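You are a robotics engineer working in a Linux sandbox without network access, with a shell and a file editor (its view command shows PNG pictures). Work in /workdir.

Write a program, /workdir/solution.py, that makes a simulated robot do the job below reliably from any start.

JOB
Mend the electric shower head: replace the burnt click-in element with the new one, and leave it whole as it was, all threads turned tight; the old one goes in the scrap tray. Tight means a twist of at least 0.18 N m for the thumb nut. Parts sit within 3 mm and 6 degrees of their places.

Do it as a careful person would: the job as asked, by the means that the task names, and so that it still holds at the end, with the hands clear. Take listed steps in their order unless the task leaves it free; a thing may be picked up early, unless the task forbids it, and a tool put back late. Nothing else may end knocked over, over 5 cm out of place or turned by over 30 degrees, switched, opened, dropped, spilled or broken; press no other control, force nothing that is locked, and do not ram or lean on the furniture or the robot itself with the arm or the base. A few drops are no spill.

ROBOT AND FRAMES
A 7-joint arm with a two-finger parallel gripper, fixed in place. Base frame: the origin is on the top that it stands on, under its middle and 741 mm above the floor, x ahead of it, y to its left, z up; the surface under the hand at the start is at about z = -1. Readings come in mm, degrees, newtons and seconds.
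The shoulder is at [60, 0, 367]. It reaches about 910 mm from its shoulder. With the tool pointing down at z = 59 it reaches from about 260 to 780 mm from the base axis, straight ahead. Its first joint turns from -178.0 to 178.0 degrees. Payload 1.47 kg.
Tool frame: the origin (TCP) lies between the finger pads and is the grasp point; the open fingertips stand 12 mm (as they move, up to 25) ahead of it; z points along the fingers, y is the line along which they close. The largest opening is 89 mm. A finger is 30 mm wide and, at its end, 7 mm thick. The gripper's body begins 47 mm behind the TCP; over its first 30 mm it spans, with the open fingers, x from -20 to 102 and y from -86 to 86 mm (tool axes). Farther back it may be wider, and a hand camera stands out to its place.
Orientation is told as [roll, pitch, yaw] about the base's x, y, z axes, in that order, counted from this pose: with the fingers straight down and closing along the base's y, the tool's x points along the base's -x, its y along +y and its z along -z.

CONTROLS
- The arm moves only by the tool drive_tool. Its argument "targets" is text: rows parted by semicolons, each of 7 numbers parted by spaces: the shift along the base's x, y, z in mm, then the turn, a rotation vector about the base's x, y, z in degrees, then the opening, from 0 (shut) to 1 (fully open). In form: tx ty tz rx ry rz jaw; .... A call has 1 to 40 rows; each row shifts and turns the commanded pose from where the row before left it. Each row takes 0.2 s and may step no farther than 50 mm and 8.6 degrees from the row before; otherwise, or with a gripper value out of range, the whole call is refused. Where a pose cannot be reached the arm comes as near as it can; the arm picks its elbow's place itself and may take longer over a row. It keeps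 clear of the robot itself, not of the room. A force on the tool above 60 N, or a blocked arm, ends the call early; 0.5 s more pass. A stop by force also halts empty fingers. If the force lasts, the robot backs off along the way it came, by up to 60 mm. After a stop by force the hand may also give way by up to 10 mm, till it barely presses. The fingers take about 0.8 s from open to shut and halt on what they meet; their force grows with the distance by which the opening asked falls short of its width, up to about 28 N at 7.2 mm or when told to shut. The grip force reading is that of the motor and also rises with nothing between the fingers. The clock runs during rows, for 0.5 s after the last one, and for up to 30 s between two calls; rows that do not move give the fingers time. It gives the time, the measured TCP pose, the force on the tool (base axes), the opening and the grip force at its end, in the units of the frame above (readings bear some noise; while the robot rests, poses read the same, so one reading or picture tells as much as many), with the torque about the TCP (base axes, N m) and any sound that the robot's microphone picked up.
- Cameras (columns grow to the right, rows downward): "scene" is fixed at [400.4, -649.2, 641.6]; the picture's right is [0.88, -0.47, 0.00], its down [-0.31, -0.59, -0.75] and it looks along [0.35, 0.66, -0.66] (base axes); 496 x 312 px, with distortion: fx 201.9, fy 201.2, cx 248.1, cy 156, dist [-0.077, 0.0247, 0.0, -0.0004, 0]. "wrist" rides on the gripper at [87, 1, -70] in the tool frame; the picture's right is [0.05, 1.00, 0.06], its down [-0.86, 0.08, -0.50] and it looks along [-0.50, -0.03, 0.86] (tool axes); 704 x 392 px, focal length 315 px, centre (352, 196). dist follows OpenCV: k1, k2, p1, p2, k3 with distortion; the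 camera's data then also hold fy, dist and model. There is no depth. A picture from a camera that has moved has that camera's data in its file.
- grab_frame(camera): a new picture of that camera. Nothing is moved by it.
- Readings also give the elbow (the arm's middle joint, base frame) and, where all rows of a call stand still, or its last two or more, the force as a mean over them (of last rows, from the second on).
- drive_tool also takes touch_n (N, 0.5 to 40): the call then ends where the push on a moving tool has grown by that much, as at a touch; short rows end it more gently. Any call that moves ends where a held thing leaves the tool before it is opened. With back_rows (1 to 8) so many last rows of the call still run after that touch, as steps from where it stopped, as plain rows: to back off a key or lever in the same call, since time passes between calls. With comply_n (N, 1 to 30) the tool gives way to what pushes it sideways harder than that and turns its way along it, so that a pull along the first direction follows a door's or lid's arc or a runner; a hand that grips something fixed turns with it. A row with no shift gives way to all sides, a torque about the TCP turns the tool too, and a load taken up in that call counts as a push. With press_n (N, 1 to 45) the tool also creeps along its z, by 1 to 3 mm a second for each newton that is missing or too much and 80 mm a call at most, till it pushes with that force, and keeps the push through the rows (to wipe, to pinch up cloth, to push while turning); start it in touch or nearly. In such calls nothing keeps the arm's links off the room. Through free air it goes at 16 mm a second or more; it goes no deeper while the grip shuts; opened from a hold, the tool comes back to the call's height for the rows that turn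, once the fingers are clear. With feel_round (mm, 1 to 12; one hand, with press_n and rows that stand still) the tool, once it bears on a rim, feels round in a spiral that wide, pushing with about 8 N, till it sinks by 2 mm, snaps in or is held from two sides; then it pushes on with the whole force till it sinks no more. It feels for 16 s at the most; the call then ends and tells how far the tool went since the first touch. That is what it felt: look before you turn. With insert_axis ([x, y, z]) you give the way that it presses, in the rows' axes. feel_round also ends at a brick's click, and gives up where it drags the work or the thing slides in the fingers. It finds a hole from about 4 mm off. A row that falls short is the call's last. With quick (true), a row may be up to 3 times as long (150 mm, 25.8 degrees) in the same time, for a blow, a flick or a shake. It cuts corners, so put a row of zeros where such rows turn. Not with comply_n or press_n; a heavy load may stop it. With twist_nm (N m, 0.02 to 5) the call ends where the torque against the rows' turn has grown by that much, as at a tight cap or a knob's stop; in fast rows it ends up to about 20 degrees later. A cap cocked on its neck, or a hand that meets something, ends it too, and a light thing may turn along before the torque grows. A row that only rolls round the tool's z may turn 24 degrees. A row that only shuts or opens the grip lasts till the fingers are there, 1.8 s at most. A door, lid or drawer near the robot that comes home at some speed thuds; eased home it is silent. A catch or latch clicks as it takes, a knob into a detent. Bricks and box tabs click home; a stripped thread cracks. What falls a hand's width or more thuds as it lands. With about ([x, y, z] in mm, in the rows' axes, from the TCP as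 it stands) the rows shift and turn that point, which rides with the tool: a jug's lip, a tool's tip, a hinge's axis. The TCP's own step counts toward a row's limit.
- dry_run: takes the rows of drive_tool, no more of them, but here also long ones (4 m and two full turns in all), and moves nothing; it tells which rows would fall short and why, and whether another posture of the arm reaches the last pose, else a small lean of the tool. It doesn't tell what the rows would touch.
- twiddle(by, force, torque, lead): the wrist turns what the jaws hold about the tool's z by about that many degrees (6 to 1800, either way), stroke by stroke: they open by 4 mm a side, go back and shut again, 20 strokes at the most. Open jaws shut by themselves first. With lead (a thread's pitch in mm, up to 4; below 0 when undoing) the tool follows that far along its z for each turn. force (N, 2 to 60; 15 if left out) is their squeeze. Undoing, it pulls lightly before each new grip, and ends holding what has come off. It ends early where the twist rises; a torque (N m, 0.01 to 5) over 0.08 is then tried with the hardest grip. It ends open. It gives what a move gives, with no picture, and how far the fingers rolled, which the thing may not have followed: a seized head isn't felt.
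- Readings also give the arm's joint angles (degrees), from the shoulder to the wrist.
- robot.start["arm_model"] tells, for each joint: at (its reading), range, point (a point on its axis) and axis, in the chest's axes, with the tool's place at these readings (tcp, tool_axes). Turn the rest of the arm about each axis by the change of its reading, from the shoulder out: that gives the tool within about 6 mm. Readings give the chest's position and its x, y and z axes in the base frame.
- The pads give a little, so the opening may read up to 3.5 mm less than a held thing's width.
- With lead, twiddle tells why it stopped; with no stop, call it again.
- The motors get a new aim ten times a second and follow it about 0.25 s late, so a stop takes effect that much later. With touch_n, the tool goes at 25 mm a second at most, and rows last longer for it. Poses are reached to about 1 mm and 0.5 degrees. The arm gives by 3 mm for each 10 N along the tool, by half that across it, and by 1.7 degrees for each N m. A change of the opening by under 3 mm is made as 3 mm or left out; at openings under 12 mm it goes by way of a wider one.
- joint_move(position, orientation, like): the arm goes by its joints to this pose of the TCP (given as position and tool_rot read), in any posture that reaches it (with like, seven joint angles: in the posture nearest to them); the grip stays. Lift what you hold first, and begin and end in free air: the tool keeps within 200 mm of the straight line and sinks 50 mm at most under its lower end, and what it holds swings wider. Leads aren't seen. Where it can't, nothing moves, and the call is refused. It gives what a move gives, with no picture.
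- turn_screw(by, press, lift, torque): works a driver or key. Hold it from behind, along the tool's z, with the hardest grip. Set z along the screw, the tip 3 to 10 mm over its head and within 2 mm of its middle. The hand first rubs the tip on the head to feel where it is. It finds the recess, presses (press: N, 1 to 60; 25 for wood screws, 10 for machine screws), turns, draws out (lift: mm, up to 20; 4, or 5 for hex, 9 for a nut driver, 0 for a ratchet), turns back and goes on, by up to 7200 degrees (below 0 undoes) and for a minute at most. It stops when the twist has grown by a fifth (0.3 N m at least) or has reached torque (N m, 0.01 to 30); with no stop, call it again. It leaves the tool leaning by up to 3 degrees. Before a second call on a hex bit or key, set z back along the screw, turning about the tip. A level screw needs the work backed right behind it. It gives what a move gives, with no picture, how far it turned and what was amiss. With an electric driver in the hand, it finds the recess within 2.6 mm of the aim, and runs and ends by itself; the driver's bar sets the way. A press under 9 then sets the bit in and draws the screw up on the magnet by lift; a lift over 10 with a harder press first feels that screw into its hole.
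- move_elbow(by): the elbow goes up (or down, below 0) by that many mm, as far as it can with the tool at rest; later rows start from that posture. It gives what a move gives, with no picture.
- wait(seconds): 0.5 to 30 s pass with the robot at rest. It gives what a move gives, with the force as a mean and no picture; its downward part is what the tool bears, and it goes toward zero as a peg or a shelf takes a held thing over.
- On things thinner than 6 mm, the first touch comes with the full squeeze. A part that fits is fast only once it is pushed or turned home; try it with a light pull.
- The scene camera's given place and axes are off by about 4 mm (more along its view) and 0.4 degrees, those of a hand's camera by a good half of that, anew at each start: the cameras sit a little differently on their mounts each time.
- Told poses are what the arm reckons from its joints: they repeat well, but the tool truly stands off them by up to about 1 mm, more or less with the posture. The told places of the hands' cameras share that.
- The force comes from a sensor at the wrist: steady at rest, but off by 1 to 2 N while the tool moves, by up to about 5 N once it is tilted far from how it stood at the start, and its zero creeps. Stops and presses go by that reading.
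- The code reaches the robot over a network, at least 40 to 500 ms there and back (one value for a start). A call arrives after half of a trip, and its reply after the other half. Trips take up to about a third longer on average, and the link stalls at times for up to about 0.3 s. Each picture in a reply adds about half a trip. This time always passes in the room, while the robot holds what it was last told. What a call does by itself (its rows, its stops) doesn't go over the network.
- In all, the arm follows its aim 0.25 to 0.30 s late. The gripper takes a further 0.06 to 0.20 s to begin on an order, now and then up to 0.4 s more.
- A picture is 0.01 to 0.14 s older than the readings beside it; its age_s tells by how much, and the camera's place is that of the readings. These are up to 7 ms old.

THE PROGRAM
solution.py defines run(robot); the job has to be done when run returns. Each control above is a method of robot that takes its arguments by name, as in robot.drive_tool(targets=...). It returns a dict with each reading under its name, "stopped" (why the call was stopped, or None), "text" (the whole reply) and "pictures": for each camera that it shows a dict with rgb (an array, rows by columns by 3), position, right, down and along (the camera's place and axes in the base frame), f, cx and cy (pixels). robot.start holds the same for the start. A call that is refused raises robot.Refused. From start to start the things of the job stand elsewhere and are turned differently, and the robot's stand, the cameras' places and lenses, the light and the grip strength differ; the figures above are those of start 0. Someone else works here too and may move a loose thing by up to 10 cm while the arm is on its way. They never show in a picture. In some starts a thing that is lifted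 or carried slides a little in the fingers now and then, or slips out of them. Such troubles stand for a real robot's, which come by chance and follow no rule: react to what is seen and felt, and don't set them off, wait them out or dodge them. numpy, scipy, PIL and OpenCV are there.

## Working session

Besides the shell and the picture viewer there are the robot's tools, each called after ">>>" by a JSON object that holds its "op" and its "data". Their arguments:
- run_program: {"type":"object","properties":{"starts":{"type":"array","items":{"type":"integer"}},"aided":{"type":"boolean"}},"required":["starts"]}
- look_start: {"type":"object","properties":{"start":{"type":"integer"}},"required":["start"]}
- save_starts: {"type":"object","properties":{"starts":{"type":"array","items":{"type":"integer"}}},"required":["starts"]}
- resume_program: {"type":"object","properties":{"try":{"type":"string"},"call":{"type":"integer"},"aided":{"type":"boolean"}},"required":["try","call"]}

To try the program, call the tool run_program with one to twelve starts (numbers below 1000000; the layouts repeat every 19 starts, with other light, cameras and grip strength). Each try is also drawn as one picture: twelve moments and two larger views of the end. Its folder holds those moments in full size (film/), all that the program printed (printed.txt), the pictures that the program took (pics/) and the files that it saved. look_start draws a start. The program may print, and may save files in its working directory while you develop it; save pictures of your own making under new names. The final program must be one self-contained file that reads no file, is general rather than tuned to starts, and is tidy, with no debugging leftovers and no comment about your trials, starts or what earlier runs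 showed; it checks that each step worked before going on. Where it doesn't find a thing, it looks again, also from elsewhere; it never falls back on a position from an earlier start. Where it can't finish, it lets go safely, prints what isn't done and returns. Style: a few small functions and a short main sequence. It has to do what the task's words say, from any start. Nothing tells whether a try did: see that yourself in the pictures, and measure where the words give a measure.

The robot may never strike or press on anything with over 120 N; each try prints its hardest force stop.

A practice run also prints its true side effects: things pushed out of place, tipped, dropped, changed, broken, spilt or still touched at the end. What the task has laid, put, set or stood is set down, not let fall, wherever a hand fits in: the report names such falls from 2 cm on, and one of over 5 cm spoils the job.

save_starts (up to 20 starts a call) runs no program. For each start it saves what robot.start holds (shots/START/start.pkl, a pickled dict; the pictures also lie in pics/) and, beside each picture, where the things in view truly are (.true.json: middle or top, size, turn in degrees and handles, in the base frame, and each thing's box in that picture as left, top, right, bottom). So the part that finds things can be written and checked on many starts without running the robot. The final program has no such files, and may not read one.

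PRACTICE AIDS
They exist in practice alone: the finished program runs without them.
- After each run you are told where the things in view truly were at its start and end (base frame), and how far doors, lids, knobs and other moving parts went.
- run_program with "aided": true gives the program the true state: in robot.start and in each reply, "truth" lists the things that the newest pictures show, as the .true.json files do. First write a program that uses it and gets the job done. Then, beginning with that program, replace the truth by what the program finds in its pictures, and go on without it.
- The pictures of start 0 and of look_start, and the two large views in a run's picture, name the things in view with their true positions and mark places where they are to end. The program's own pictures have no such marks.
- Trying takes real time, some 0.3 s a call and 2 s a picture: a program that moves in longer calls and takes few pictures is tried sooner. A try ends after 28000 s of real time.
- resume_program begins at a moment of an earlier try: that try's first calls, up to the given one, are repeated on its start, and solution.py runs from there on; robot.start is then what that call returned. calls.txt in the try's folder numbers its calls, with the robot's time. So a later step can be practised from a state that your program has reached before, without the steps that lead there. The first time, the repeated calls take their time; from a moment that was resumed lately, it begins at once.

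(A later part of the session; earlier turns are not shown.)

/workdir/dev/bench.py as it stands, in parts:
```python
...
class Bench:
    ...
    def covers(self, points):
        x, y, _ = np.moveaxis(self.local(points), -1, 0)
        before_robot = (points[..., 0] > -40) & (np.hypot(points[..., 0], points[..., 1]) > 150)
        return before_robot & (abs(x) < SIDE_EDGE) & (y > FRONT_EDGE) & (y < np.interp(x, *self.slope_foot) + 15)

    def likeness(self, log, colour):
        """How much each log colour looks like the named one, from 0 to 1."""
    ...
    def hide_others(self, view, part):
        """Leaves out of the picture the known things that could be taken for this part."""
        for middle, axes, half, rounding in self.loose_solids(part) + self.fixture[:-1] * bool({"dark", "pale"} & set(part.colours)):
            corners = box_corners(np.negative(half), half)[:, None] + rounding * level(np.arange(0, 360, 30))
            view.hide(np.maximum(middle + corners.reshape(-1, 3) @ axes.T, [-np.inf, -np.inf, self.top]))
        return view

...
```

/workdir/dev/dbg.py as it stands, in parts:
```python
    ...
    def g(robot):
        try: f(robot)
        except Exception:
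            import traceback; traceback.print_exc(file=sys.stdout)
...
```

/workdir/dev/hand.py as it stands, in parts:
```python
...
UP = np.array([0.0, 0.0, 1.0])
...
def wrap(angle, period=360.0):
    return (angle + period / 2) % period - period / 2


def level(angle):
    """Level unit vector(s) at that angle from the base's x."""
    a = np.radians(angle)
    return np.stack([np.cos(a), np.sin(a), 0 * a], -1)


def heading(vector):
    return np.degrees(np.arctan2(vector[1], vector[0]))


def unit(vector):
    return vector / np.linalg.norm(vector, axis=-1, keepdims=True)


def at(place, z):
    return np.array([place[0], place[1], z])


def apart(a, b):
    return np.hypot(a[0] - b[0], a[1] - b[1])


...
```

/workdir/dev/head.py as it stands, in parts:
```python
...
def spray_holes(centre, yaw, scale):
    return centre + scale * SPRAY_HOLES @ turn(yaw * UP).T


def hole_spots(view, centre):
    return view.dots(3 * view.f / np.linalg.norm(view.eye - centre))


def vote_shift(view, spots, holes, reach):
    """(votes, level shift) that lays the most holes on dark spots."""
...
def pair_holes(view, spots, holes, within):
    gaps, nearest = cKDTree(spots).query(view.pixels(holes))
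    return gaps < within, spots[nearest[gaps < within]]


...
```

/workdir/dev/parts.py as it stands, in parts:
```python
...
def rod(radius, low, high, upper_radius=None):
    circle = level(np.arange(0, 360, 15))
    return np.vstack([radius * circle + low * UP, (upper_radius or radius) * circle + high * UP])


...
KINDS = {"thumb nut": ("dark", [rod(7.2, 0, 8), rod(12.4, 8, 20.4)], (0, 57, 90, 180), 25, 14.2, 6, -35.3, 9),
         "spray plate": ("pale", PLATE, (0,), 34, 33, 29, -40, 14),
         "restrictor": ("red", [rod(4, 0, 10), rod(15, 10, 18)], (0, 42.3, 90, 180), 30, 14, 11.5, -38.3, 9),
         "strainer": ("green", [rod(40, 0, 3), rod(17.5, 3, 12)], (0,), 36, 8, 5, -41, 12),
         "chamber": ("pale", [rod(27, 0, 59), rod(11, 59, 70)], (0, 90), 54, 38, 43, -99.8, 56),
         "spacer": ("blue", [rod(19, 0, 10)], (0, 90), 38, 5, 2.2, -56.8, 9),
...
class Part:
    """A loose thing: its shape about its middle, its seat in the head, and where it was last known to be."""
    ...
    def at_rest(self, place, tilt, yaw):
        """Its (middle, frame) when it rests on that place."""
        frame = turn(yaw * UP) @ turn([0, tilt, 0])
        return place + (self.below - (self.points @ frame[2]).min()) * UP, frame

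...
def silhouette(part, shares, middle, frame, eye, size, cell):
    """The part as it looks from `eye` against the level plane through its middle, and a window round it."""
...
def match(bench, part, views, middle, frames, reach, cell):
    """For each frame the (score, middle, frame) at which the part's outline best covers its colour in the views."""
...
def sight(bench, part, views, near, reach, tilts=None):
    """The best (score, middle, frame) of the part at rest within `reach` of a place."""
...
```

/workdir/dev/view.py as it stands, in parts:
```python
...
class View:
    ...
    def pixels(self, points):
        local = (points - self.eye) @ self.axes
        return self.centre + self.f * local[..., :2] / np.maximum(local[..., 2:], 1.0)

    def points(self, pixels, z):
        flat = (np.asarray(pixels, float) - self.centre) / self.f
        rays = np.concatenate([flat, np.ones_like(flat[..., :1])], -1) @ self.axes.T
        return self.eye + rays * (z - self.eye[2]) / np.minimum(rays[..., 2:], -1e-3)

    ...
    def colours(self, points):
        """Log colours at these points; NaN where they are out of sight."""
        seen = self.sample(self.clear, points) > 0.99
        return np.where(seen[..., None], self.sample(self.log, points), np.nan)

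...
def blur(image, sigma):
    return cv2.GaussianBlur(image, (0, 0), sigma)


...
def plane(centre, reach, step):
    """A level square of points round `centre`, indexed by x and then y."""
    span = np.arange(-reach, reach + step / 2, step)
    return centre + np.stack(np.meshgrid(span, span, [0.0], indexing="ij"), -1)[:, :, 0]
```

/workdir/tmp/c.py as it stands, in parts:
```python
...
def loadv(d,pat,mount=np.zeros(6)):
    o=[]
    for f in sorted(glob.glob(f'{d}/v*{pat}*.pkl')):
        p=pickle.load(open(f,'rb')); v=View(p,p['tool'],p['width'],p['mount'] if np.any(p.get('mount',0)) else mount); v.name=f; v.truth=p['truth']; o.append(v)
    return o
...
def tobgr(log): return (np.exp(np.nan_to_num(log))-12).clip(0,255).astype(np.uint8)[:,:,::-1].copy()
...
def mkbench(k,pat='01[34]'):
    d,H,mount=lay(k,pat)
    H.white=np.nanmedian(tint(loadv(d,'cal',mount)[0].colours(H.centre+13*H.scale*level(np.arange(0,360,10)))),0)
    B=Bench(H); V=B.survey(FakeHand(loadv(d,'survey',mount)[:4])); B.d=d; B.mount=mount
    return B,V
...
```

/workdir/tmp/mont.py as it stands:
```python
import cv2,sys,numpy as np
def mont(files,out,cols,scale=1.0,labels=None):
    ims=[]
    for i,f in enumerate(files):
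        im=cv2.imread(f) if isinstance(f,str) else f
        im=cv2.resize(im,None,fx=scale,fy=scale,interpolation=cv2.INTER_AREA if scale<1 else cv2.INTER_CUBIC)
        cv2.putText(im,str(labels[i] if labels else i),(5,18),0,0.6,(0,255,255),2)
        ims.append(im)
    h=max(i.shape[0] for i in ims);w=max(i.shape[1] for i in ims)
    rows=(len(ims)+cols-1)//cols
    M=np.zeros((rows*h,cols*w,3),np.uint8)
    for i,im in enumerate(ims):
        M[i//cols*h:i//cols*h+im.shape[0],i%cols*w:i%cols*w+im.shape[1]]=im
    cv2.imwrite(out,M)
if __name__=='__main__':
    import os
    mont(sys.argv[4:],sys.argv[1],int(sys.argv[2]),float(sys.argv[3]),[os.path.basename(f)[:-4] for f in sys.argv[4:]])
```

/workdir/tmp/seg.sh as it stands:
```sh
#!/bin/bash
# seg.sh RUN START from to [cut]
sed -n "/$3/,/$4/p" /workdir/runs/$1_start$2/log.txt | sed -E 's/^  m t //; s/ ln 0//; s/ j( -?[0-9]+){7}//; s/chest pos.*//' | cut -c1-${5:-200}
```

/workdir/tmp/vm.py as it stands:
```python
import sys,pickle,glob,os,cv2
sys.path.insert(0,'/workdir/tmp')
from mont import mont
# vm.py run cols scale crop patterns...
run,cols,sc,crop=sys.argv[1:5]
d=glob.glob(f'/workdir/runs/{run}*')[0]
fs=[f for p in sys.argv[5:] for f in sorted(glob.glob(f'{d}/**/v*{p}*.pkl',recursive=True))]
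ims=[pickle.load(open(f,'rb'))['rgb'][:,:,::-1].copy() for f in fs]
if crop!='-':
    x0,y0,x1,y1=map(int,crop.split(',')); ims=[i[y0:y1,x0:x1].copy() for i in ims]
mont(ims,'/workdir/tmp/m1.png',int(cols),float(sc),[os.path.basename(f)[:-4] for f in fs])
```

```bash
cd /workdir && grep -h "set down strainer" runs/03[3-9]_start*/log.txt | awk '$4>10' | wc -l; grep -l "set down strainer [2-9][0-9]" runs/03[3-9]_start*/log.txt; grep "fit_head" runs/03[89]_start*/log.txt | cut -c6-200; for k in 33 35; do echo; grep SEEN runs/039_start$k/log.txt | grep -v plate| awk '{printf "%s\n",$0}' | sed 's/  */ /g; s/tilt.*from last/fl/' | cut -c1-110 | head -24; done
```

```text
9
runs/037_start12/log.txt
runs/038_start26/log.txt
runs/038_start28/log.txt
runs/038_start32/log.txt
runs/039_start20/log.txt
runs/039_start22/log.txt
runs/039_start25/log.txt
runs/039_start30/log.txt
runs/039_start32/log.txt
038_start15/log.txt:fit_head [505.19 113.1  134.21   4.43   1.09  -1.21  -1.31   2.15  -0.13   0.1    0.09] [78, 73, 73, 70, 74, 74] 0.17
038_start21/log.txt:fit_head [422.87 272.73 137.85   9.26   1.12   3.1    2.21   0.06  -0.21  -0.31  -0.05] [78, 73, 73, 72, 75, 74] 0.17
038_start23/log.txt:fit_head [ 448.61 -258.89  142.63   49.72    1.1     4.28   -1.58   -0.49   -0.14    0.01   -0.01] [78, 73, 73, 73, 75, 77] 0.16
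038_start26/log.txt:fit_head [594.25 192.79 139.96  -0.37   1.1    3.38  -2.51   6.65  -0.01   0.06   0.07] [78, 73, 73, 70, 74, 73] 0.31
038_start28/log.txt:fit_head [527.01  87.94 130.11 108.46   0.99   3.3    1.5   -2.88  -0.32   0.24  -0.04] [78, 74, 75, 74, 78, 78] 0.18
038_start29/log.txt:fit_head [576.44 126.9  140.98 115.38   1.07   3.34  -1.92   1.85   0.02   0.16  -0.1 ] [78, 74, 73, 73, 75, 75] 0.18
038_start32/log.txt:fit_head [509.58 372.97 133.51  13.32   1.04   3.1   -2.28   1.67  -0.04  -0.08  -0.33] [78, 74, 73, 74, 77, 78] 0.48
038_start8/log.txt:fit_head [444.96 -61.66 139.07  85.25   1.12   3.29   1.28   0.85   0.02   0.18  -0.07] [78, 74, 73, 73, 75, 76] 0.18
039_start20/log.txt:fit_head [452.18 293.08 130.92  14.28   1.05  -0.34   0.82  -1.11   0.04   0.05   0.04] [78, 74, 74, 69, 75, 75] 0.18
039_start22/log.txt:fit_head [ 219.66 -393.6   132.71   33.46    1.07    0.43    0.57   -2.68    0.02    0.04   -0.06] [78, 74, 74, 69, 74, 75] 0.11
039_start23/log.txt:fit_head [ 448.67 -258.93  142.92   49.72    1.1     4.1    -1.42   -0.66   -0.11    0.06    0.  ] [78, 73, 73, 73, 75, 77] 0.12
039_start25/log.txt:fit_head [479.69 -89.21 135.65  89.9    1.06   1.54  -1.77  -0.81  -0.06   0.09   0.06] [78, 74, 74, 73, 74, 74] 0.19
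039_start30/log.txt:fit_head [438.71  87.33 131.12 105.42   1.     1.08   1.46  -0.1   -0.12   0.13  -0.18] [78, 74, 74, 74, 78, 78] 0.19
039_start32/log.txt:fit_head [510.21 373.46 135.26  13.43   1.05   3.32  -0.32  -0.83   0.45  -0.12  -0.44] [78, 74, 74, 73, 75, 78] 0.48
039_start33/log.txt:fit_head [458.45 143.45 141.23 116.48   1.09   0.75  -0.4    2.02  -0.2    0.25   0.02] [78, 73, 73, 73, 74, 74] 0.18
039_start35/log.txt:fit_head [540.55   2.06 140.44 109.34   1.09   0.34  -0.54   2.46  -0.07   0.27   0.34] [78, 73, 74, 72, 74, 74] 0.15
039_start36/log.txt:fit_head [540.81 196.96 133.33   0.09   1.01   1.03  -3.31  -3.46  -0.27  -0.14   0.  ] [78, 74, 74, 74, 77, 78] 0.21
039_start37/log.txt:fit_head [471.96 140.99 134.56   9.58   1.05   0.59  -0.66  -1.89  -0.19   0.05  -0.09] [78, 73, 73, 73, 74, 75] 0.14

SEEN 14 scrap tray 0.99 [299.28 189.87 13.74] fl 2.2 err [-0.72 0.87 -0.26] yaw 104.0 tilt 0
SEEN 16 new element 0.85 [365.9 21.24 13.31] fl 1.3 err [-0.1 0.24 -0.69] yaw 14.0 tilt 95
SEEN 18 new element 0.85 [365.9 21.24 13.31] fl 0.0 err [-0.1 0.24 -0.69] yaw 14.0 tilt 95
SEEN 19 new element 0.87 [365.9 20.24 13.31] fl 1.0 err [-0.1 -0.76 -0.69] yaw 14.0 tilt 95
SEEN 21 new element 0.82 [ 564.4 -102.74 13.31] fl 0.9 err [-0.6 0.26 -0.69] yaw 73.0 tilt 95
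SEEN 22 new element 0.83 [ 564.4 -103.74 13.31] fl 1.0 err [-0.6 -0.74 -0.69] yaw 73.0 tilt 95
SEEN 24 new element 0.96 [366.97 -51.62 26.51] fl 0.8 err [-0.03 0.38 -0.49] yaw 105.0 tilt 1
SEEN 33 scrap tray 0.93 [301.9 189.87 13.74] fl 2.6 err [ 1.9 0.87 -0.26] yaw 104.0 tilt 0
SEEN 35 scrap tray 0.94 [299.9 189.87 13.74] fl 2.0 err [-0.1 0.87 -0.26] yaw 104.0 tilt 0
SEEN 36 new element 0.96 [366.97 -51.62 26.51] fl 0.0 err [-0.03 0.38 -0.49] yaw 105.0 tilt 0
SEEN 37 new element 0.95 [367.97 -51.62 26.51] fl 1.0 err [ 0.97 0.38 -0.49] yaw 105.0 tilt 0
SEEN 40 spacer 0.97 [ 618.1 -206.86 4.7 ] fl 0.0 err [ 0.1 0.14 -0.3 ] yaw -74.0 tilt 0
SEEN 41 spacer 0.98 [ 618.1 -206.86 4.7 ] fl 0.0 err [ 0.1 0.14 -0.3 ] yaw -74.0 tilt 0
SEEN 44 chamber 0.99 [715.09 56.97 37.42] fl 1.0 err [ 0.09 -0.03 0.42] yaw -15.0 tilt 0
SEEN 45 chamber 0.99 [715.09 56.97 37.42] fl 0.0 err [ 0.09 -0.03 0.42] yaw -15.0 tilt 0
SEEN 48 strainer 0.96 [ 281.74 -125.92 5.79] fl 0.0 err [-1.26 0.08 -0.21] yaw -30.0 tilt 0
SEEN 49 strainer 0.96 [ 282.74 -125.92 5.79] fl 1.0 err [-0.26 0.08 -0.21] yaw -30.0 tilt 0
SEEN 52 restrictor 0.97 [640.88 2.79 9.06] fl 1.1 err [-0.12 0.79 0.06] yaw -16.0 tilt 0
SEEN 53 restrictor 0.98 [641.88 1.79 9.06] fl 1.4 err [ 0.88 -0.21 0.06] yaw -16.0 tilt 0
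SEEN 66 thumb nut 0.99 [314.44 61.61 10.37] fl 1.3 err [ 0.44 -0.39 0.37] yaw -74.0 tilt 0
SEEN 67 thumb nut 0.99 [314.44 60.61 10.37] fl 1.0 err [ 0.44 -1.39 0.37] yaw -74.0 tilt 0
SEEN 71 thumb nut 0.96 [627.89 84.96 12.77] fl 3.2 err [1.89 1.96 2.77] yaw -42.0 tilt 0
SEEN 72 thumb nut 0.97 [628.89 85.96 12.77] fl 1.4 err [2.89 2.96 2.77] yaw -42.0 tilt 0
SEEN 74 thumb nut 0.95 [ 563.13 -102.1 12.77] fl 1.5 err [2.13 0.9 2.77] yaw -99.0 tilt 0

SEEN 14 scrap tray 0.98 [342.72 85.24 12.03] fl 3.2 err [ 0.72 -0.76 1.03] yaw -93.0 tilt 0
SEEN 16 new element 0.88 [686.48 55.49 11.65] fl 0.2 err [ 0.48 -0.51 0.65] yaw -136.0 tilt 94
SEEN 17 new element 0.85 [686.48 55.49 11.65] fl 0.0 err [ 0.48 -0.51 0.65] yaw -136.0 tilt 94
SEEN 18 new element 0.83 [686.48 55.49 11.65] fl 0.0 err [ 0.48 -0.51 0.65] yaw -136.0 tilt 94
SEEN 20 new element 0.82 [ 488.45 -273.41 11.65] fl 0.5 err [ 0.45 -0.41 0.65] yaw 148.0 tilt 94
SEEN 21 new element 0.83 [ 488.45 -272.41 11.65] fl 1.0 err [0.45 0.59 0.65] yaw 148.0 tilt 94
SEEN 23 new element 0.97 [ 594.46 -200.9 24.9 ] fl 0.9 err [0.46 0.1 0.9 ] yaw -90.0 tilt 0
SEEN 35 scrap tray 0.91 [343.72 87.24 12.03] fl 2.2 err [1.72 1.24 1.03] yaw -93.0 tilt 0
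SEEN 37 scrap tray 0.92 [343.72 87.24 12.03] fl 0.0 err [1.72 1.24 1.03] yaw -93.0 tilt 0
SEEN 38 new element 0.97 [ 594.46 -201.4 24.9 ] fl 0.5 err [ 0.46 -0.4 0.9 ] yaw -90.0 tilt 0
SEEN 39 new element 0.95 [ 595.46 -201.4 24.9 ] fl 1.0 err [ 1.46 -0.4 0.9 ] yaw -90.0 tilt 0
SEEN 42 spacer 0.98 [700.62 -68.68 3. ] fl 0.5 err [0.62 0.32 1. ] yaw -30.0 tilt 0
SEEN 43 spacer 0.98 [700.62 -68.68 3. ] fl 0.0 err [0.62 0.32 1. ] yaw -30.0 tilt 0
SEEN 46 chamber 0.99 [ 271.47 -192.2 35.84] fl 1.0 err [ 1.47 -1.2 0.84] yaw -30.0 tilt 0
SEEN 47 chamber 0.99 [ 271.47 -191.2 35.84] fl 1.0 err [ 1.47 -0.2 0.84] yaw -30.0 tilt 0
SEEN 50 strainer 0.94 [342.36 244.02 4.1 ] fl 1.0 err [0.36 1.02 0.1 ] yaw 56.0 tilt 0
SEEN 51 strainer 0.93 [342.36 244.02 4.1 ] fl 0.0 err [0.36 1.02 0.1 ] yaw 56.0 tilt 0
SEEN 54 strainer 0.96 [248.05 239.29 4.1 ] fl 94.4 err [0.05 0.29 0.1 ] yaw 55.0 tilt 0
SEEN 55 strainer 0.94 [248.05 240.29 4.1 ] fl 1.0 err [0.05 1.29 0.1 ] yaw 55.0 tilt 0
SEEN 58 restrictor 0.98 [ 480.93 -322.26 7.38] fl 0.5 err [ 0.93 -0.26 1.38] yaw -39.0 tilt 0
SEEN 59 restrictor 0.99 [ 481.93 -322.26 7.38] fl 1.0 err [ 1.93 -0.26 1.38] yaw -39.0 tilt 0
SEEN 66 thumb nut 0.99 [370.66 -36.4 8.7 ] fl 0.9 err [0.66 0.6 0.7 ] yaw -177.0 tilt 0
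SEEN 67 thumb nut 0.99 [371.66 -37.4 8.7 ] fl 1.4 err [ 1.66 -0.4 0.7 ] yaw -177.0 tilt 0
SEEN 70 thumb nut 0.99 [ 649.56 -130.91 8.7 ] fl 1.8 err [1.56 0.09 0.7 ] yaw -135.0 tilt 0
```

```bash
cd /workdir && for d in runs/03[7-9]_start*; do echo -n "${d#runs/} "; awk '/STEP back spray/{f=1} /STEP back thumb/{f=0} f&&/^SEEN/{for(i=1;i<NF;i++) if($i=="last") printf "%s/%s ",$5,$(i+1)} f&&/feel_/{printf "FEEL "} f&&/^seated/{printf "=%s ",$NF}' $d/log.txt; echo; done; python tmp/vm.py 039_start33 3 0.7 - v056 v057 v058
```

```text
037_start1 
037_start12 0.96/0.0 0.96/1.0 =0.23 0.96/2.4 0.97/0.0 FEEL =-0.26 0.99/0.8 0.97/1.0 FEEL =-0.56 0.98/0.5 0.99/1.0 =1.04 
037_start15 
037_start5 0.97/0.0 0.97/0.0 =-0.02 0.98/1.5 0.98/1.4 =-0.18 0.99/0.5 0.98/1.0 FEEL =0.02 0.99/0.8 0.99/1.0 =0.42 
037_start6 
037_start8 
038_start15 0.97/0.0 0.96/0.0 =0.65 
038_start21 0.96/1.0 0.96/1.0 =0.99 
038_start23 0.97/0.0 0.97/1.0 =0.89 
038_start26 0.97/1.4 0.96/1.4 =0.47 
038_start28 0.96/0.0 0.97/1.4 =-0.05 
038_start29 0.95/0.0 0.96/0.0 =0.84 
038_start32 
038_start8 0.97/0.0 0.95/1.4 =1.03 
039_start20 0.96/1.0 0.97/1.4 =0.72 
039_start22 0.96/0.0 0.95/1.0 =0.32 
039_start23 0.97/0.0 0.97/1.0 =0.62 
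039_start25 0.96/0.0 0.96/1.0 =-0.0 
039_start30 0.96/1.4 0.97/1.4 =0.48 
039_start32 0.96/1.4 0.96/1.0 =-0.16 
039_start33 0.95/4.1 0.95/3.2 FEEL =10.08 0.95/3.0 0.95/3.6 FEEL =0.38 
039_start35 0.96/0.0 0.96/0.0 =0.92 
039_start36 0.96/0.0 0.96/1.0 =-0.02 
039_start37 Traceback (most recent call last):
  File "/workdir/tmp/vm.py", line 11, in <module>
    mont(ims,'/workdir/tmp/m1.png',int(cols),float(sc),[os.path.basename(f)[:-4] for f in fs])
    ~~~~^^^^^^^^^^^^^^^^^^^^^^^^^^^^^^^^^^^^^^^^^^^^^^^^^^^^^^^^^^^^^^^^^^^^^^^^^^^^^^^^^^^^^^
  File "/workdir/tmp/mont.py", line 9, in mont
    h=max(i.shape[0] for i in ims);w=max(i.shape[1] for i in ims)
ValueError: max() iterable argument is empty
```

View /workdir/tmp/m1.png

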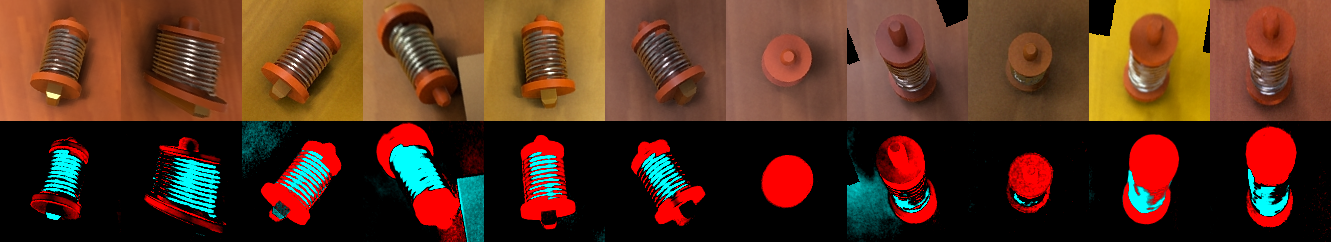

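```bash
cd /workdir && cat tmp/vm.py; ls runs/039_start33 | grep plate; python tmp/vm.py 039_start33 3 0.65 - parked_spray look_spray hover_spray; tmp/seg.sh 039 33 "STEP out spray" "STEP out restr" 150
```

```text
import sys,pickle,glob,os,cv2
sys.path.insert(0,'/workdir/tmp')
from mont import mont
# vm.py run cols scale crop patterns...
run,cols,sc,crop=sys.argv[1:5]
d=glob.glob(f'/workdir/runs/{run}*')[0]
fs=[f for p in sys.argv[5:] for f in sorted(glob.glob(f'{d}/**/v*{p}*.pkl',recursive=True))]
ims=[pickle.load(open(f,'rb'))['rgb'][:,:,::-1].copy() for f in fs]
if crop!='-':
    x0,y0,x1,y1=map(int,crop.split(',')); ims=[i[y0:y1,x0:x1].copy() for i in ims]
mont(ims,'/workdir/tmp/m1.png',int(cols),float(sc),[os.path.basename(f)[:-4] for f in fs])
v028_parked_spray_plate.pkl
v056_look_spray_plate.pkl
v057_look_spray_plate.pkl
v058_hover_spray_plate.pkl
v059_over_spray_plate.pkl
v060_parked_spray_plate.pkl
v061_look_spray_plate.pkl
v062_look_spray_plate.pkl
v063_hover_spray_plate.pkl
v064_over_spray_plate.pkl
v065_seated_spray_plate.pkl
STEP out spray plate 411.2
413.5 n 3  p 313.3 62.5 167.2 d -0.1 0.6 0.2 tw -53 F 0.1 0.4 0.1 Tz 0.01 w 43.2  
415.4 n 0 JUMP=0.6/1 p 458.9 143.5 182.0 d 0.4 0.0 -0.4 tw 0 F -0.3 -0.1 -0.1 Tz 0.01 w 43.2  
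417.0 n 1  p 458.7 143.2 182.1 d 0.3 -0.2 -0.4 tw 0 F 0.0 -0.2 0.1 Tz 0.01 w 53.2  
419.1 n 6 touch=4 p 458.8 143.3 154.4 d 0.4 -0.1 -0.1 tw 0 F 0.1 -0.1 0.2 Tz 0.01 w 53.2  
421.0 n 1  p 458.5 143.2 154.2 d 0.1 -0.2 -0.3 tw 0 F -0.4 -0.1 1.6 Tz -0.07 w 37.6  
422.9 n 1  p 458.5 143.4 157.8 d 0.1 -0.1 -0.0 tw 0 F 0.0 0.0 -1.4 Tz 0.0 w 37.6  
424.9 n 1  p 458.3 143.2 162.0 d -0.1 -0.3 0.0 tw 0 F -0.1 0.1 -1.5 Tz 0.0 w 37.6  
426.8 n 5 touch=30 p 458.2 143.6 182.0 d -0.2 0.1 0.3 tw 0 F -0.1 -0.2 -1.4 Tz 0.0 w 37.6  
drop cost spray plate 2.3
433.6 n 27  p 544.6 -92.0 71.3 d 0.5 0.1 -0.2 tw -11 F -0.1 -0.1 -1.2 Tz 0.01 w 37.6  
437.2 n 16 touch=1.5 p 544.2 -92.3 54.9 d -0.0 -0.2 0.0 tw -11 F -0.4 0.3 1.7 Tz -0.04 w 37.6 TOUCH 14 
set down spray plate -0.57
438.7 n 1  p 544.1 -92.4 54.9 d -0.1 -0.3 0.0 tw -11 F 0.1 0.1 0.0 Tz 0.0 w 53.6  
440.2 n 3  p 543.3 -92.3 99.6 d -0.9 -0.2 -0.3 tw -11 F 0.0 0.3 0.0 Tz 0.0 w 53.6  
SHOT 28 parked spray plate true-thought [-14.19 -14.58   0.52] yaw -45.0 tilt 0
STEP out restrictor 440.2
```

View /workdir/tmp/m1.png

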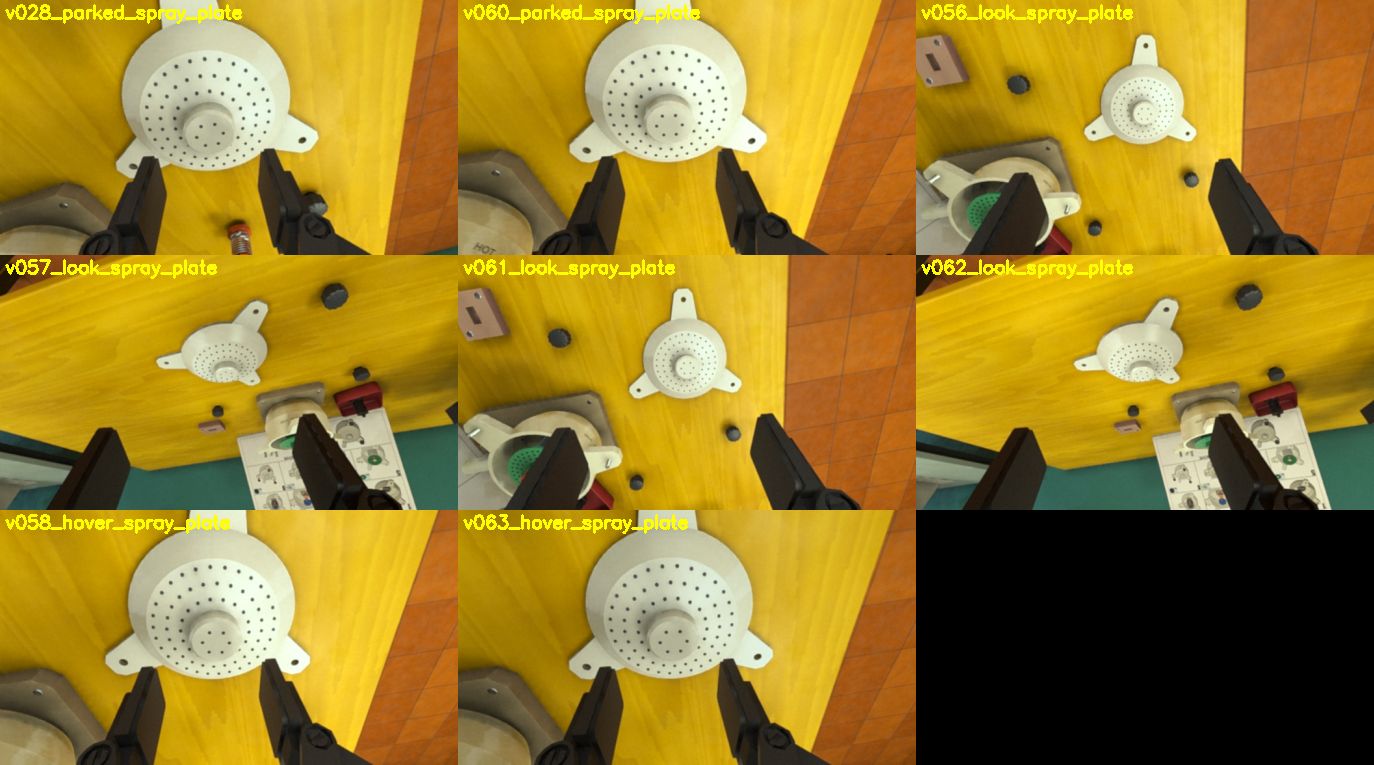

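```bash
cd /workdir && cat > tmp/t32.py <<'E'
exec(open('/workdir/tmp/c.py').read())
for k in (33,35,20):
    B,V=mkbench(k,'039'); P=Part('spray plate',B.head); s=B.head.scale
    print(k,'top',B.top,'mount',B.mount)
    for v in loadv(B.d,'spray_plate'):
        if 'over_spray' in v.name and 'hover' not in v.name or 'seated' in v.name: continue
        t=[t for t in v.truth if 'spray' in t['name'] and 'centre' in t][0]
        sc,m,f=sight(B,P,[v],np.array(t['centre'],float),30)
        yaw=heading(f[:,1])-90; c=m+P.half*UP
        sp=hole_spots(v,c)
        best=max(((vote_shift(v,sp,spray_holes(c,yaw+a,s),8),a) for a in np.arange(-4,4.1,1)),key=lambda g:g[0][0])
        used,px=pair_holes(v,sp,spray_holes(c+best[0][1],yaw+best[1],s),2.5)
        r=optimize.least_squares(lambda q:(v.pixels(spray_holes(q[:3],q[3],s)[used])-px).ravel(),np.r_[c,yaw],loss='soft_l1',f_scale=.4)
        r2=optimize.least_squares(lambda q:(v.pixels(spray_holes(at(q,c[2]),q[2],s)[used])-px).ravel(),np.r_[c[:2],yaw],loss='soft_l1',f_scale=.4)
        tc=np.array(t['centre'])+18.6*s*level(t['yaw']+90)
        print(v.name[-26:-4],'age',v.picture.get('age_s'),'sil %.2f'%sc,c,'%.1f'%yaw,'holes',used.sum(),r.x,r2.x,'true',tc[:2],t['yaw'])
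E
python tmp/t32.py
```

```text
33 top -0.7582773837489327 mount [ 0.75 -0.4   2.02 -0.2   0.25  0.02]
028_parked_spray_plate age 0.03 sil 0.96 [544.06 -91.94  42.88] -45.5 holes 74 [544.42 -92.17  42.02 -45.08] [544.81 -92.35 -45.08] true [544.35 -92.65] -45.0
/v056_look_spray_plate age 0.048 sil 0.95 [542.06 -87.94  42.88] -45.5 holes 78 [544.   -91.84  41.53 -45.08] [544.43 -91.83 -45.08] true [544.35 -92.65] -45.0
/v057_look_spray_plate age 0.042 sil 0.96 [545.06 -89.94  42.88] -44.5 holes 66 [544.78 -91.17  42.49 -45.14] [544.65 -91.63 -45.15] true [544.35 -92.65] -45.0
v058_hover_spray_plate age 0.042 sil 0.95 [544.06 -91.94  42.88] -45.5 holes 75 [544.43 -92.25  41.88 -45.07] [544.92 -92.34 -45.06] true [544.35 -92.65] -45.0
060_parked_spray_plate age 0.029 sil 0.95 [542.06 -92.94  42.88] -41.5 holes 74 [543.01 -93.69  41.84 -40.56] [543.5  -93.8  -40.56] true [543.31 -94.69] -41.0
/v061_look_spray_plate age 0.047 sil 0.95 [540.03 -89.94  42.88] -41.5 holes 78 [542.61 -93.15  41.75 -40.55] [542.96 -93.14 -40.55] true [543.31 -94.69] -41.0
/v062_look_spray_plate age 0.031 sil 0.96 [543.06 -91.91  42.88] -40.5 holes 61 [543.02 -92.85  42.73 -40.58] [542.97 -93.01 -40.59] true [543.31 -94.69] -41.0
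v063_hover_spray_plate age 0.039 sil 0.95 [543.06 -92.94  42.88] -41.5 holes 74 [542.95 -93.64  41.78 -40.56] [543.48 -93.75 -40.55] true [543.31 -94.69] -41.0
35 top -2.469217441018486 mount [ 0.34 -0.54  2.46 -0.07  0.27  0.34]
/v027_look_spray_plate age 0.043 sil 0.96 [ 414.11 -207.89   41.32] -43.7 holes 78 [ 414.21 -208.08   40.64  -43.32] [ 414.37 -208.17  -43.32] true [ 413.89 -208.11] -43.0
/v028_look_spray_plate age 0.022 sil 0.97 [ 413.11 -207.89   41.32] -43.7 holes 62 [ 413.6  -207.59   40.4   -43.43] [ 412.91 -208.44  -43.43] true [ 413.89 -208.11] -43.0
v029_hover_spray_plate age 0.03 sil 0.96 [ 414.11 -207.89   41.32] -43.7 holes 74 [ 414.11 -207.61   40.48  -43.32] [ 414.5  -207.81  -43.32] true [ 413.89 -208.11] -43.0
030_parked_spray_plate age 0.021 sil 0.96 [ 410.11 -207.89   41.32] -44.7 holes 74 [ 410.22 -207.38   40.46  -44.29] [ 410.61 -207.59  -44.3 ] true [ 409.14 -207.35] -44.0
/v062_look_spray_plate age 0.039 sil 0.96 [ 410.11 -207.89   41.32] -44.7 holes 78 [ 410.08 -207.79   40.69  -44.33] [ 410.24 -207.88  -44.33] true [ 409.14 -207.35] -44.0
v063_hover_spray_plate age 0.048 sil 0.96 [ 410.11 -207.89   41.32] -44.7 holes 74 [ 410.17 -207.43   40.59  -44.28] [ 410.51 -207.61  -44.29] true [ 409.14 -207.35] -44.0
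20 top -8.02507141926148 mount [-0.34  0.82 -1.11  0.04  0.05  0.04]
028_parked_spray_plate age 0.099 sil 0.96 [559.79  72.58  34.12] -29.7 holes 75 [559.61  73.3   34.28 -29.92] [559.53  73.31 -29.92] true [559.8   71.97] -30.0
/v065_look_spray_plate age 0.099 sil 0.96 [559.79  72.58  34.12] -29.7 holes 78 [559.87  73.17  34.33 -29.92] [559.8   73.16 -29.92] true [559.8   71.97] -30.0
v066_hover_spray_plate age 0.083 sil 0.97 [559.79  72.58  34.12] -29.7 holes 74 [559.94  73.23  34.1  -29.92] [559.95  73.23 -29.92] true [559.8   71.97] -30.0
```

```bash
cd /workdir && cat > tmp/t33.py <<'E'
exec(open('/workdir/tmp/c.py').read())
B,V=mkbench(33,'039'); P=Part('spray plate',B.head); s=B.head.scale
v=loadv(B.d,'056')[0]
m,f=P.at_rest(np.array([544.4,-91.9,B.top]),0,-45.1)
cell=1.0; size=int((P.radius+1.6*P.half+8)/cell)
g=plane(m,size*cell,cell); col=v.colours(g); like=B.likeness(col,'pale')*B.covers(g)
sh,w=silhouette(P,P.colours['pale'],m,f,v.eye,size,cell)
im=np.dstack([0*sh,np.nan_to_num(like),sh])*255
mont([tobgr(col),im.astype(np.uint8)],'/workdir/tmp/m1.png',2,2.0,['a','b'])
print(match(B,P,[v],m,[f],8,1.0)[0][:2])
print(match(B,P,[v],m,[f],22.5,1.0)[0][:2])
print(match(B,P,[v],m+[3,3,0],[f],22.5,1.0)[0][:2])
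print(P.radius)
E
python tmp/t33.py
```

```text
(np.float32(0.95045334), array([542.4 , -86.9 ,  21.06]))
(np.float32(0.95045334), array([542.4 , -86.9 ,  21.06]))
(np.float32(0.94982094), array([542.4 , -86.9 ,  21.06]))
112.49085702321698
```

View /workdir/tmp/m1.png

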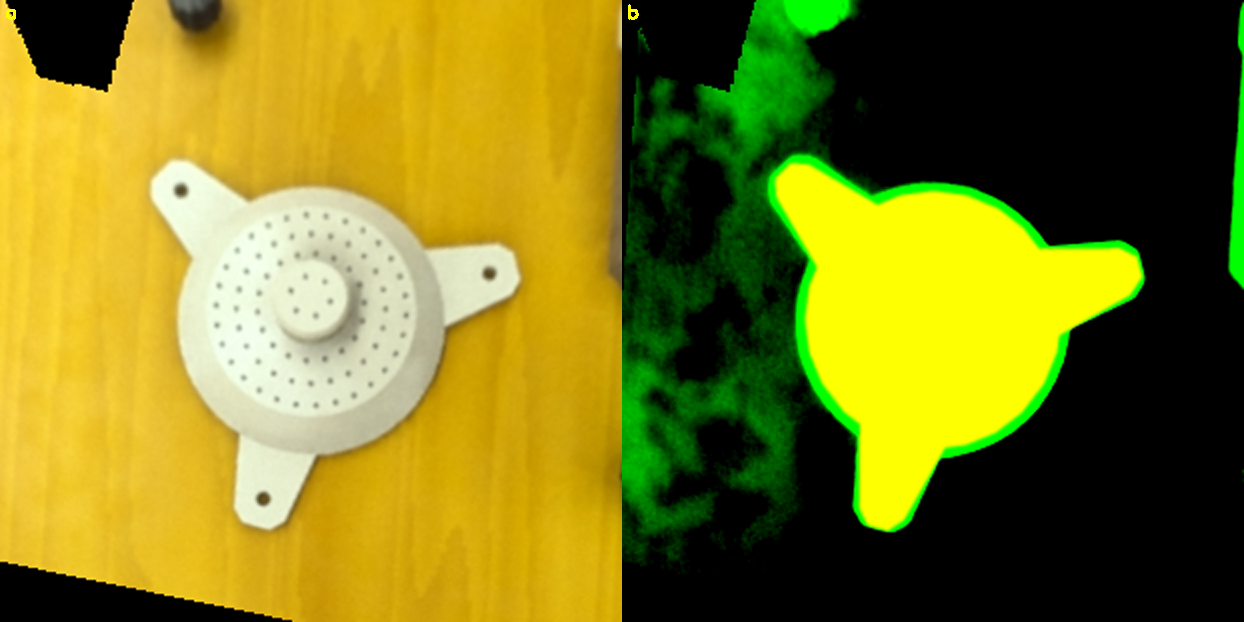

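```bash
cd /workdir && cat > tmp/t34.py <<'E'
exec(open('/workdir/tmp/c.py').read())
import re
runs=[(int(re.search(r'start(\d+)',d).group(1)),d[14:17]) for d in sorted(glob.glob('/workdir/runs/03[89]_start*'))]
res={}
for k,r in runs:
    B,V=mkbench(k,r); s=B.head.scale
    for name in ('spray plate','thumb nut','restrictor','strainer','chamber','spacer'):
        P=Part(name,B.head)
        for v in loadv(B.d,'look_'+name.replace(' ','_'))[:3]:
            ts=[t for t in v.truth if name.split()[0] in t['name'] and 'centre' in t and t['tilt']<3 and abs(t['centre'][2]-P.half-B.top)<4]
            if not ts: continue
            t=min(ts,key=lambda t:apart(t['centre'],v.points(v.centre,B.top)))
            tc=np.array(t['centre'],float)
            if apart(tc,v.points(v.centre,B.top))>70: continue
            if name=='spray plate':
                tc=tc+18.6*s*level(t['yaw']+90); P.yaw=t['yaw']; c=at(tc,B.top+2*P.half); sp=hole_spots(v,c)
                used,px=pair_holes(v,sp,spray_holes(c+vote_shift(v,sp,spray_holes(c,P.yaw,s),5)[1],P.yaw,s),2.5)
                q=optimize.least_squares(lambda q:(v.pixels(spray_holes(at(q,c[2]),q[2],s)[used])-px).ravel(),np.r_[c[:2],P.yaw],loss='soft_l1',f_scale=.4).x; tc=at(q,0); ty=q[2]
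            B.hide_others(v,P)
            for g in ((0.1,2,4,6) if name=='spray plate' else (0.1,1,2)):
                P.grain=g
                sc,m,f=sight(B,P,[v],tc+[1.3,-0.7,0],8,[0])
                res.setdefault((name,g),[]).append((sc,apart(m,tc),abs(wrap(heading(f[:,1])-90-ty,120)) if name=='spray plate' else 0))
for key,a in res.items():
    a=np.array(a); print(key,len(a),'score min/med',a[:,0].min().round(2),np.median(a[:,0]).round(2),'err mean/max',a[:,1].mean().round(2),np.sort(a[:,1])[-4:],'yaw',a[:,2].max().round(1))
E
time python tmp/t34.py
```

```text
('spray plate', 0.1) 18 score min/med 0.95 0.96 err mean/max 1.18 [0.99 0.99 4.28 5.08] yaw 0.9
('spray plate', 2) 18 score min/med 0.97 0.98 err mean/max 0.67 [0.76 0.76 0.99 0.99] yaw 0.5
('spray plate', 4) 18 score min/med 0.98 0.99 err mean/max 0.73 [0.76 0.76 0.99 0.99] yaw 0.5
('spray plate', 6) 18 score min/med 0.98 0.99 err mean/max 0.74 [0.76 0.99 0.99 0.99] yaw 0.5
('thumb nut', 0.1) 45 score min/med 0.97 0.99 err mean/max 1.02 [2.12 2.17 2.48 2.51] yaw 0.0
('thumb nut', 1) 45 score min/med 0.99 1.0 err mean/max 1.06 [2.03 2.12 2.64 2.86] yaw 0.0
('thumb nut', 2) 45 score min/med 0.99 1.0 err mean/max 1.07 [2.03 2.12 2.64 2.86] yaw 0.0
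('restrictor', 0.1) 15 score min/med 0.95 0.97 err mean/max 0.89 [1.3  1.41 1.41 1.93] yaw 0.0
('restrictor', 1) 15 score min/med 0.98 0.99 err mean/max 0.86 [1.3  1.41 1.41 1.93] yaw 0.0
('restrictor', 2) 15 score min/med 0.99 0.99 err mean/max 0.89 [1.3  1.41 1.41 1.93] yaw 0.0
('strainer', 0.1) 18 score min/med 0.94 0.95 err mean/max 0.9 [1.48 1.48 1.52 1.7 ] yaw 0.0
('strainer', 1) 18 score min/med 0.95 0.95 err mean/max 0.9 [1.48 1.48 1.52 1.7 ] yaw 0.0
('strainer', 2) 18 score min/med 0.96 0.96 err mean/max 0.9 [1.48 1.48 1.52 1.7 ] yaw 0.0
('chamber', 0.1) 11 score min/med 0.96 0.99 err mean/max 0.77 [0.72 1.16 1.34 1.48] yaw 0.0
('chamber', 1) 11 score min/med 0.97 0.99 err mean/max 0.79 [1.02 1.16 1.37 1.48] yaw 0.0
('chamber', 2) 11 score min/med 0.97 0.99 err mean/max 0.72 [0.72 1.16 1.37 1.48] yaw 0.0
('spacer', 0.1) 17 score min/med 0.97 0.98 err mean/max 0.73 [0.82 0.87 0.89 1.84] yaw 0.0
('spacer', 1) 17 score min/med 0.99 0.99 err mean/max 0.77 [0.87 0.89 1.08 1.84] yaw 0.0
('spacer', 2) 17 score min/med 0.99 0.99 err mean/max 0.77 [0.87 0.89 1.08 1.84] yaw 0.0
real	0m55.802s
user	0m54.467s
sys	0m1.321s
```

```bash
cd /workdir && cat tmp/cases.py; cat > tmp/t35.py <<'E'
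exec(open('/workdir/tmp/c.py').read())
import re
runs=[(int(re.search(r'start(\d+)',d).group(1)),d[14:17]) for d in sorted(glob.glob('/workdir/runs/03[89]_start*'))]
out=[]
for k,r in runs:
    B,V=mkbench(k,r); s=B.head.scale
    name='thumb nut'; P=Part(name,B.head)
    for v in loadv(B.d,'look_'+name.replace(' ','_'))[:5]:
            ts=[t for t in v.truth if name.split()[0] in t['name'] and 'centre' in t and t['tilt']<3 and abs(t['centre'][2]-P.half-B.top)<4]
            if not ts: continue
            t=min(ts,key=lambda t:apart(t['centre'],v.points(v.centre,B.top)))
            tc=np.array(t['centre'],float)
            if apart(tc,v.points(v.centre,B.top))>70: continue
            B.hide_others(v,P)
            sc,m,f=sight(B,P,[v],tc+[1.3,-0.7,0],8,[0])
            tm=at(tc,m[2]); cell=.5; size=70
            g=plane(tm,size*cell,cell); col=v.colours(g); like=B.likeness(col,'dark')
            sh,w=silhouette(P,P.colours['dark'],tm,f,v.eye,size,cell)
            out.append((apart(m,tc),np.vstack([tobgr(col),(np.dstack([0*sh,np.nan_to_num(like),sh])*255).astype(np.uint8)]),'%d %s %.1f'%(k,v.name.split('/')[-1][1:4],apart(m,tc))))
out.sort(key=lambda o:-o[0])
mont([o[1] for o in out[:9]],'/workdir/tmp/m1.png',9,1.0,[o[2] for o in out[:9]])
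E
python tmp/t35.py
```

```text
exec(open('/workdir/tmp/c.py').read())
LOG=lambda *a:None
BS={}
for run,ks in (('039',(20,22,25,30,33,35,36,37)),('038',(8,15,21,23,26,28,29,32)),('037',(1,5,6,12)),('031',(0,2,4,7,9,10,11,13,14,16,17,18))):
  for k in ks:
    try: BS[k]=mkbench(k,run)
    except Exception as e: continue
```

View /workdir/tmp/m1.png

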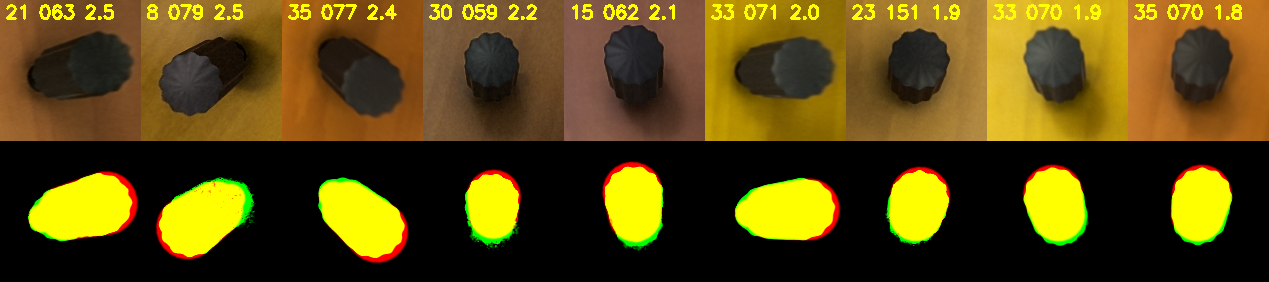

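```bash
cd /workdir && cat > tmp/t36.py <<'E'
exec(open('/workdir/tmp/c.py').read())
import re
runs=[(int(re.search(r'start(\d+)',d).group(1)),d[14:17]) for d in sorted(glob.glob('/workdir/runs/03[89]_start*'))]
D=[];sz=[]
for k,r in runs:
    B,V=mkbench(k,r); s=B.head.scale
    name='thumb nut'; P=Part(name,B.head)
    for v in loadv(B.d,'look_'+name.replace(' ','_'))[:6]+loadv(B.d,'hover_'+name.replace(' ','_'))[:2]:
            ts=[t for t in v.truth if name.split()[0] in t['name'] and 'centre' in t and t['tilt']<3 and abs(t['centre'][2]-P.half-B.top)<4]
            if not ts: continue
            t=min(ts,key=lambda t:apart(t['centre'],v.points(v.centre,B.top)))
            tc=np.array(t['centre'],float)
            if apart(tc,v.points(v.centre,B.top))>70: continue
            B.hide_others(v,P); sz.append([*np.array(t['size'])/s,tc[2]-t['size'][2]/2-B.top])
            tm=at(tc,B.top+P.half); cell=.5; size=70
            g=plane(tm,size*cell,cell); col=v.colours(g); like=B.likeness(col,'dark')
            D.append((P,s,tm,v.eye,like))
print(len(D),np.mean(sz,0),np.std(sz,0))
def res(q):
    o=[]
    for P,s,tm,eye,like in D:
        P.pieces=[s*p-P.half*UP for p in (rod(q[0],0,q[1]),rod(q[3],q[1],q[2],q[4]))]
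        sh,w=silhouette(P,[1,1],tm,np.eye(3),eye,70,.5)
        o.append(blur(np.nan_to_num(like-sh),2)[::3,::3].ravel())
    return np.concatenate(o).astype(float)
q0=np.array([7.2,8,20.4,12.4,12.4]); print((res(q0)**2).sum())
r=optimize.least_squares(res,q0,diff_step=0.03,max_nfev=10); print(r.x,(r.fun**2).sum())
E
time python tmp/t36.py
```

```text
86 [25.13 25.13 20.23 -0.14] [0.32 0.32 0.27 0.55]
1006.487295046226
[ 7.83  6.05 18.75 12.62 12.71] 515.0571208134709
real	0m5.486s
user	0m6.666s
sys	0m0.359s
```

```bash
cd /workdir && grep -n "thumb nut\"" dev/parts.py | head -3; grep -n "NEW_ELEMENT_COLOURS =" dev/parts.py; cat > tmp/t37.py <<'E'
exec(open('/workdir/tmp/c.py').read())
import re
LOG=lambda *a:None
name=sys.argv[1]
C=[]
for d in sorted(glob.glob('/workdir/runs/03[2-9]_start*')):
    k,r=int(re.search(r'start(\d+)',d).group(1)),d[14:17]
    try: B,V=mkbench(k,r)
    except Exception: continue
    vs=loadv(B.d,'look_'+name.replace(' ','_')); num=lambda v:int(v.name.split('/')[-1][1:4])
    for a,b in zip(vs,vs[1:]):
        if num(b)!=num(a)+1: continue
        ts=[t for t in b.truth if name.split()[0] in t['name'] and 'centre' in t and t['centre'][2]-B.top<25]
        if not ts: continue
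        t=min(ts,key=lambda t:apart(t['centre'],b.points(b.centre,B.top))); tc=np.array(t['centre'],float)
        if max(apart(tc,v.points(v.centre,B.top)) for v in (a,b))>70 or unit(a.eye-tc)@unit(b.eye-tc)>0.9: continue
        C.append((B,[a,b],t,'%s_%d_%d'%(r,k,num(a))))
print(len(C))
old=KINDS[name]
def run(pieces,grain):
    KINDS[name]=(old[0],pieces or old[1])+old[2:]; out=[]
    for B,vs,t,tag in C:
        P=Part(name,B.head); P.grain=grain; tc=np.array(t['centre'],float)
        for v in vs: B.hide_others(v,P)
        fs={tl:sight(B,P,vs,tc+[2,1,0],14,[tl]) for tl in P.tilts}
        tt=min(P.tilts,key=lambda x:abs(x-t['tilt']))
        other=max(f[0] for x,f in fs.items() if x!=tt)
        out.append((tt,fs[tt][0],(1-other)/(1-fs[tt][0]),apart(fs[tt][1],tc),tag,t['tilt']))
    for tt in sorted({o[0] for o in out}):
        o=sorted([x for x in out if x[0]==tt],key=lambda x:x[2]); print('  tilt',tt,len(o),'score %.3f'%np.median([x[1] for x in o]),'err %.1f'%np.mean([x[3] for x in o]),'ratios',' '.join('%.2f(%s,%d)'%(x[2],x[4],x[5]) for x in o[:3]),'med %.2f'%np.median([x[2] for x in o]))
new=[rod(7.7,0,6.2),np.vstack([rod(12.5,6.2,18.8),[[0,0,20.3]]])] if name=='thumb nut' else None
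for p,g in ((None,.1),(new,.1),(new,1),(new,2)):
    print('new' if p else 'old',g); run(p,g)
E
time python tmp/t37.py "thumb nut"
```

```text
20:KINDS = {"thumb nut": ("dark", [rod(7.2, 0, 8), rod(12.4, 8, 20.4)], (0, 57, 90, 180), 25, 14.2, 6, -35.3, 9),
15:NEW_ELEMENT_COLOURS = {"red": (0.4, 1, 0.3, 1, 1), "pale": (0.1, 0, 0.5, 0, 0)}  # their shares in each piece
71
old 0.1
  tilt 0 17 score 0.975 err 1.3 ratios 0.88(039_35_76,0) 0.91(036_14_78,0) 0.93(039_33_70,0) med 1.38
  tilt 57 6 score 0.963 err 1.7 ratios 1.24(038_26_24,57) 1.33(036_14_82,57) 1.45(039_35_80,57) med 1.69
  tilt 90 23 score 0.960 err 3.5 ratios 0.98(034_0_104,82) 1.02(034_0_110,82) 1.02(034_0_107,82) med 1.39
  tilt 180 25 score 0.980 err 0.7 ratios 1.30(035_5_50,180) 2.40(036_9_78,180) 2.41(034_0_30,180) med 4.91
new 0.1
  tilt 0 17 score 0.985 err 1.1 ratios 0.99(036_14_77,0) 1.08(035_5_93,0) 1.39(036_14_78,0) med 2.13
  tilt 57 6 score 0.967 err 1.1 ratios 1.05(039_35_80,57) 1.19(036_14_82,57) 1.43(038_26_24,57) med 1.62
  tilt 90 23 score 0.963 err 3.2 ratios 0.98(034_0_110,82) 0.98(034_0_107,82) 0.98(034_0_104,82) med 1.55
  tilt 180 25 score 0.973 err 0.6 ratios 1.46(035_5_50,180) 3.31(036_14_89,180) 3.39(036_14_121,180) med 3.94
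new 1
  tilt 0 17 score 0.996 err 1.1 ratios 0.95(036_14_77,0) 1.11(035_5_93,0) 1.53(036_14_78,0) med 3.04
  tilt 57 6 score 0.983 err 1.2 ratios 1.02(039_35_80,57) 1.07(036_14_82,57) 1.35(038_26_24,57) med 1.64
  tilt 90 23 score 0.985 err 3.4 ratios 0.98(034_0_110,82) 0.98(034_0_107,82) 0.98(034_0_104,82) med 1.87
  tilt 180 25 score 0.990 err 0.7 ratios 1.47(035_5_50,180) 5.18(036_14_89,180) 5.64(036_14_121,180) med 7.14
new 2
  tilt 0 17 score 0.998 err 1.1 ratios 0.93(036_14_77,0) 1.01(035_5_93,0) 1.43(036_14_78,0) med 3.05
  tilt 57 6 score 0.989 err 1.2 ratios 0.93(039_35_80,57) 0.99(036_14_82,57) 1.23(038_26_24,57) med 1.46
  tilt 90 23 score 0.992 err 3.4 ratios 0.97(034_0_110,82) 0.97(034_0_104,82) 0.97(034_0_107,82) med 1.89
  tilt 180 25 score 0.995 err 0.7 ratios 1.31(035_5_50,180) 6.12(036_14_89,180) 6.79(036_14_121,180) med 8.65
real	5m4.994s
user	5m1.380s
sys	0m1.543s
```

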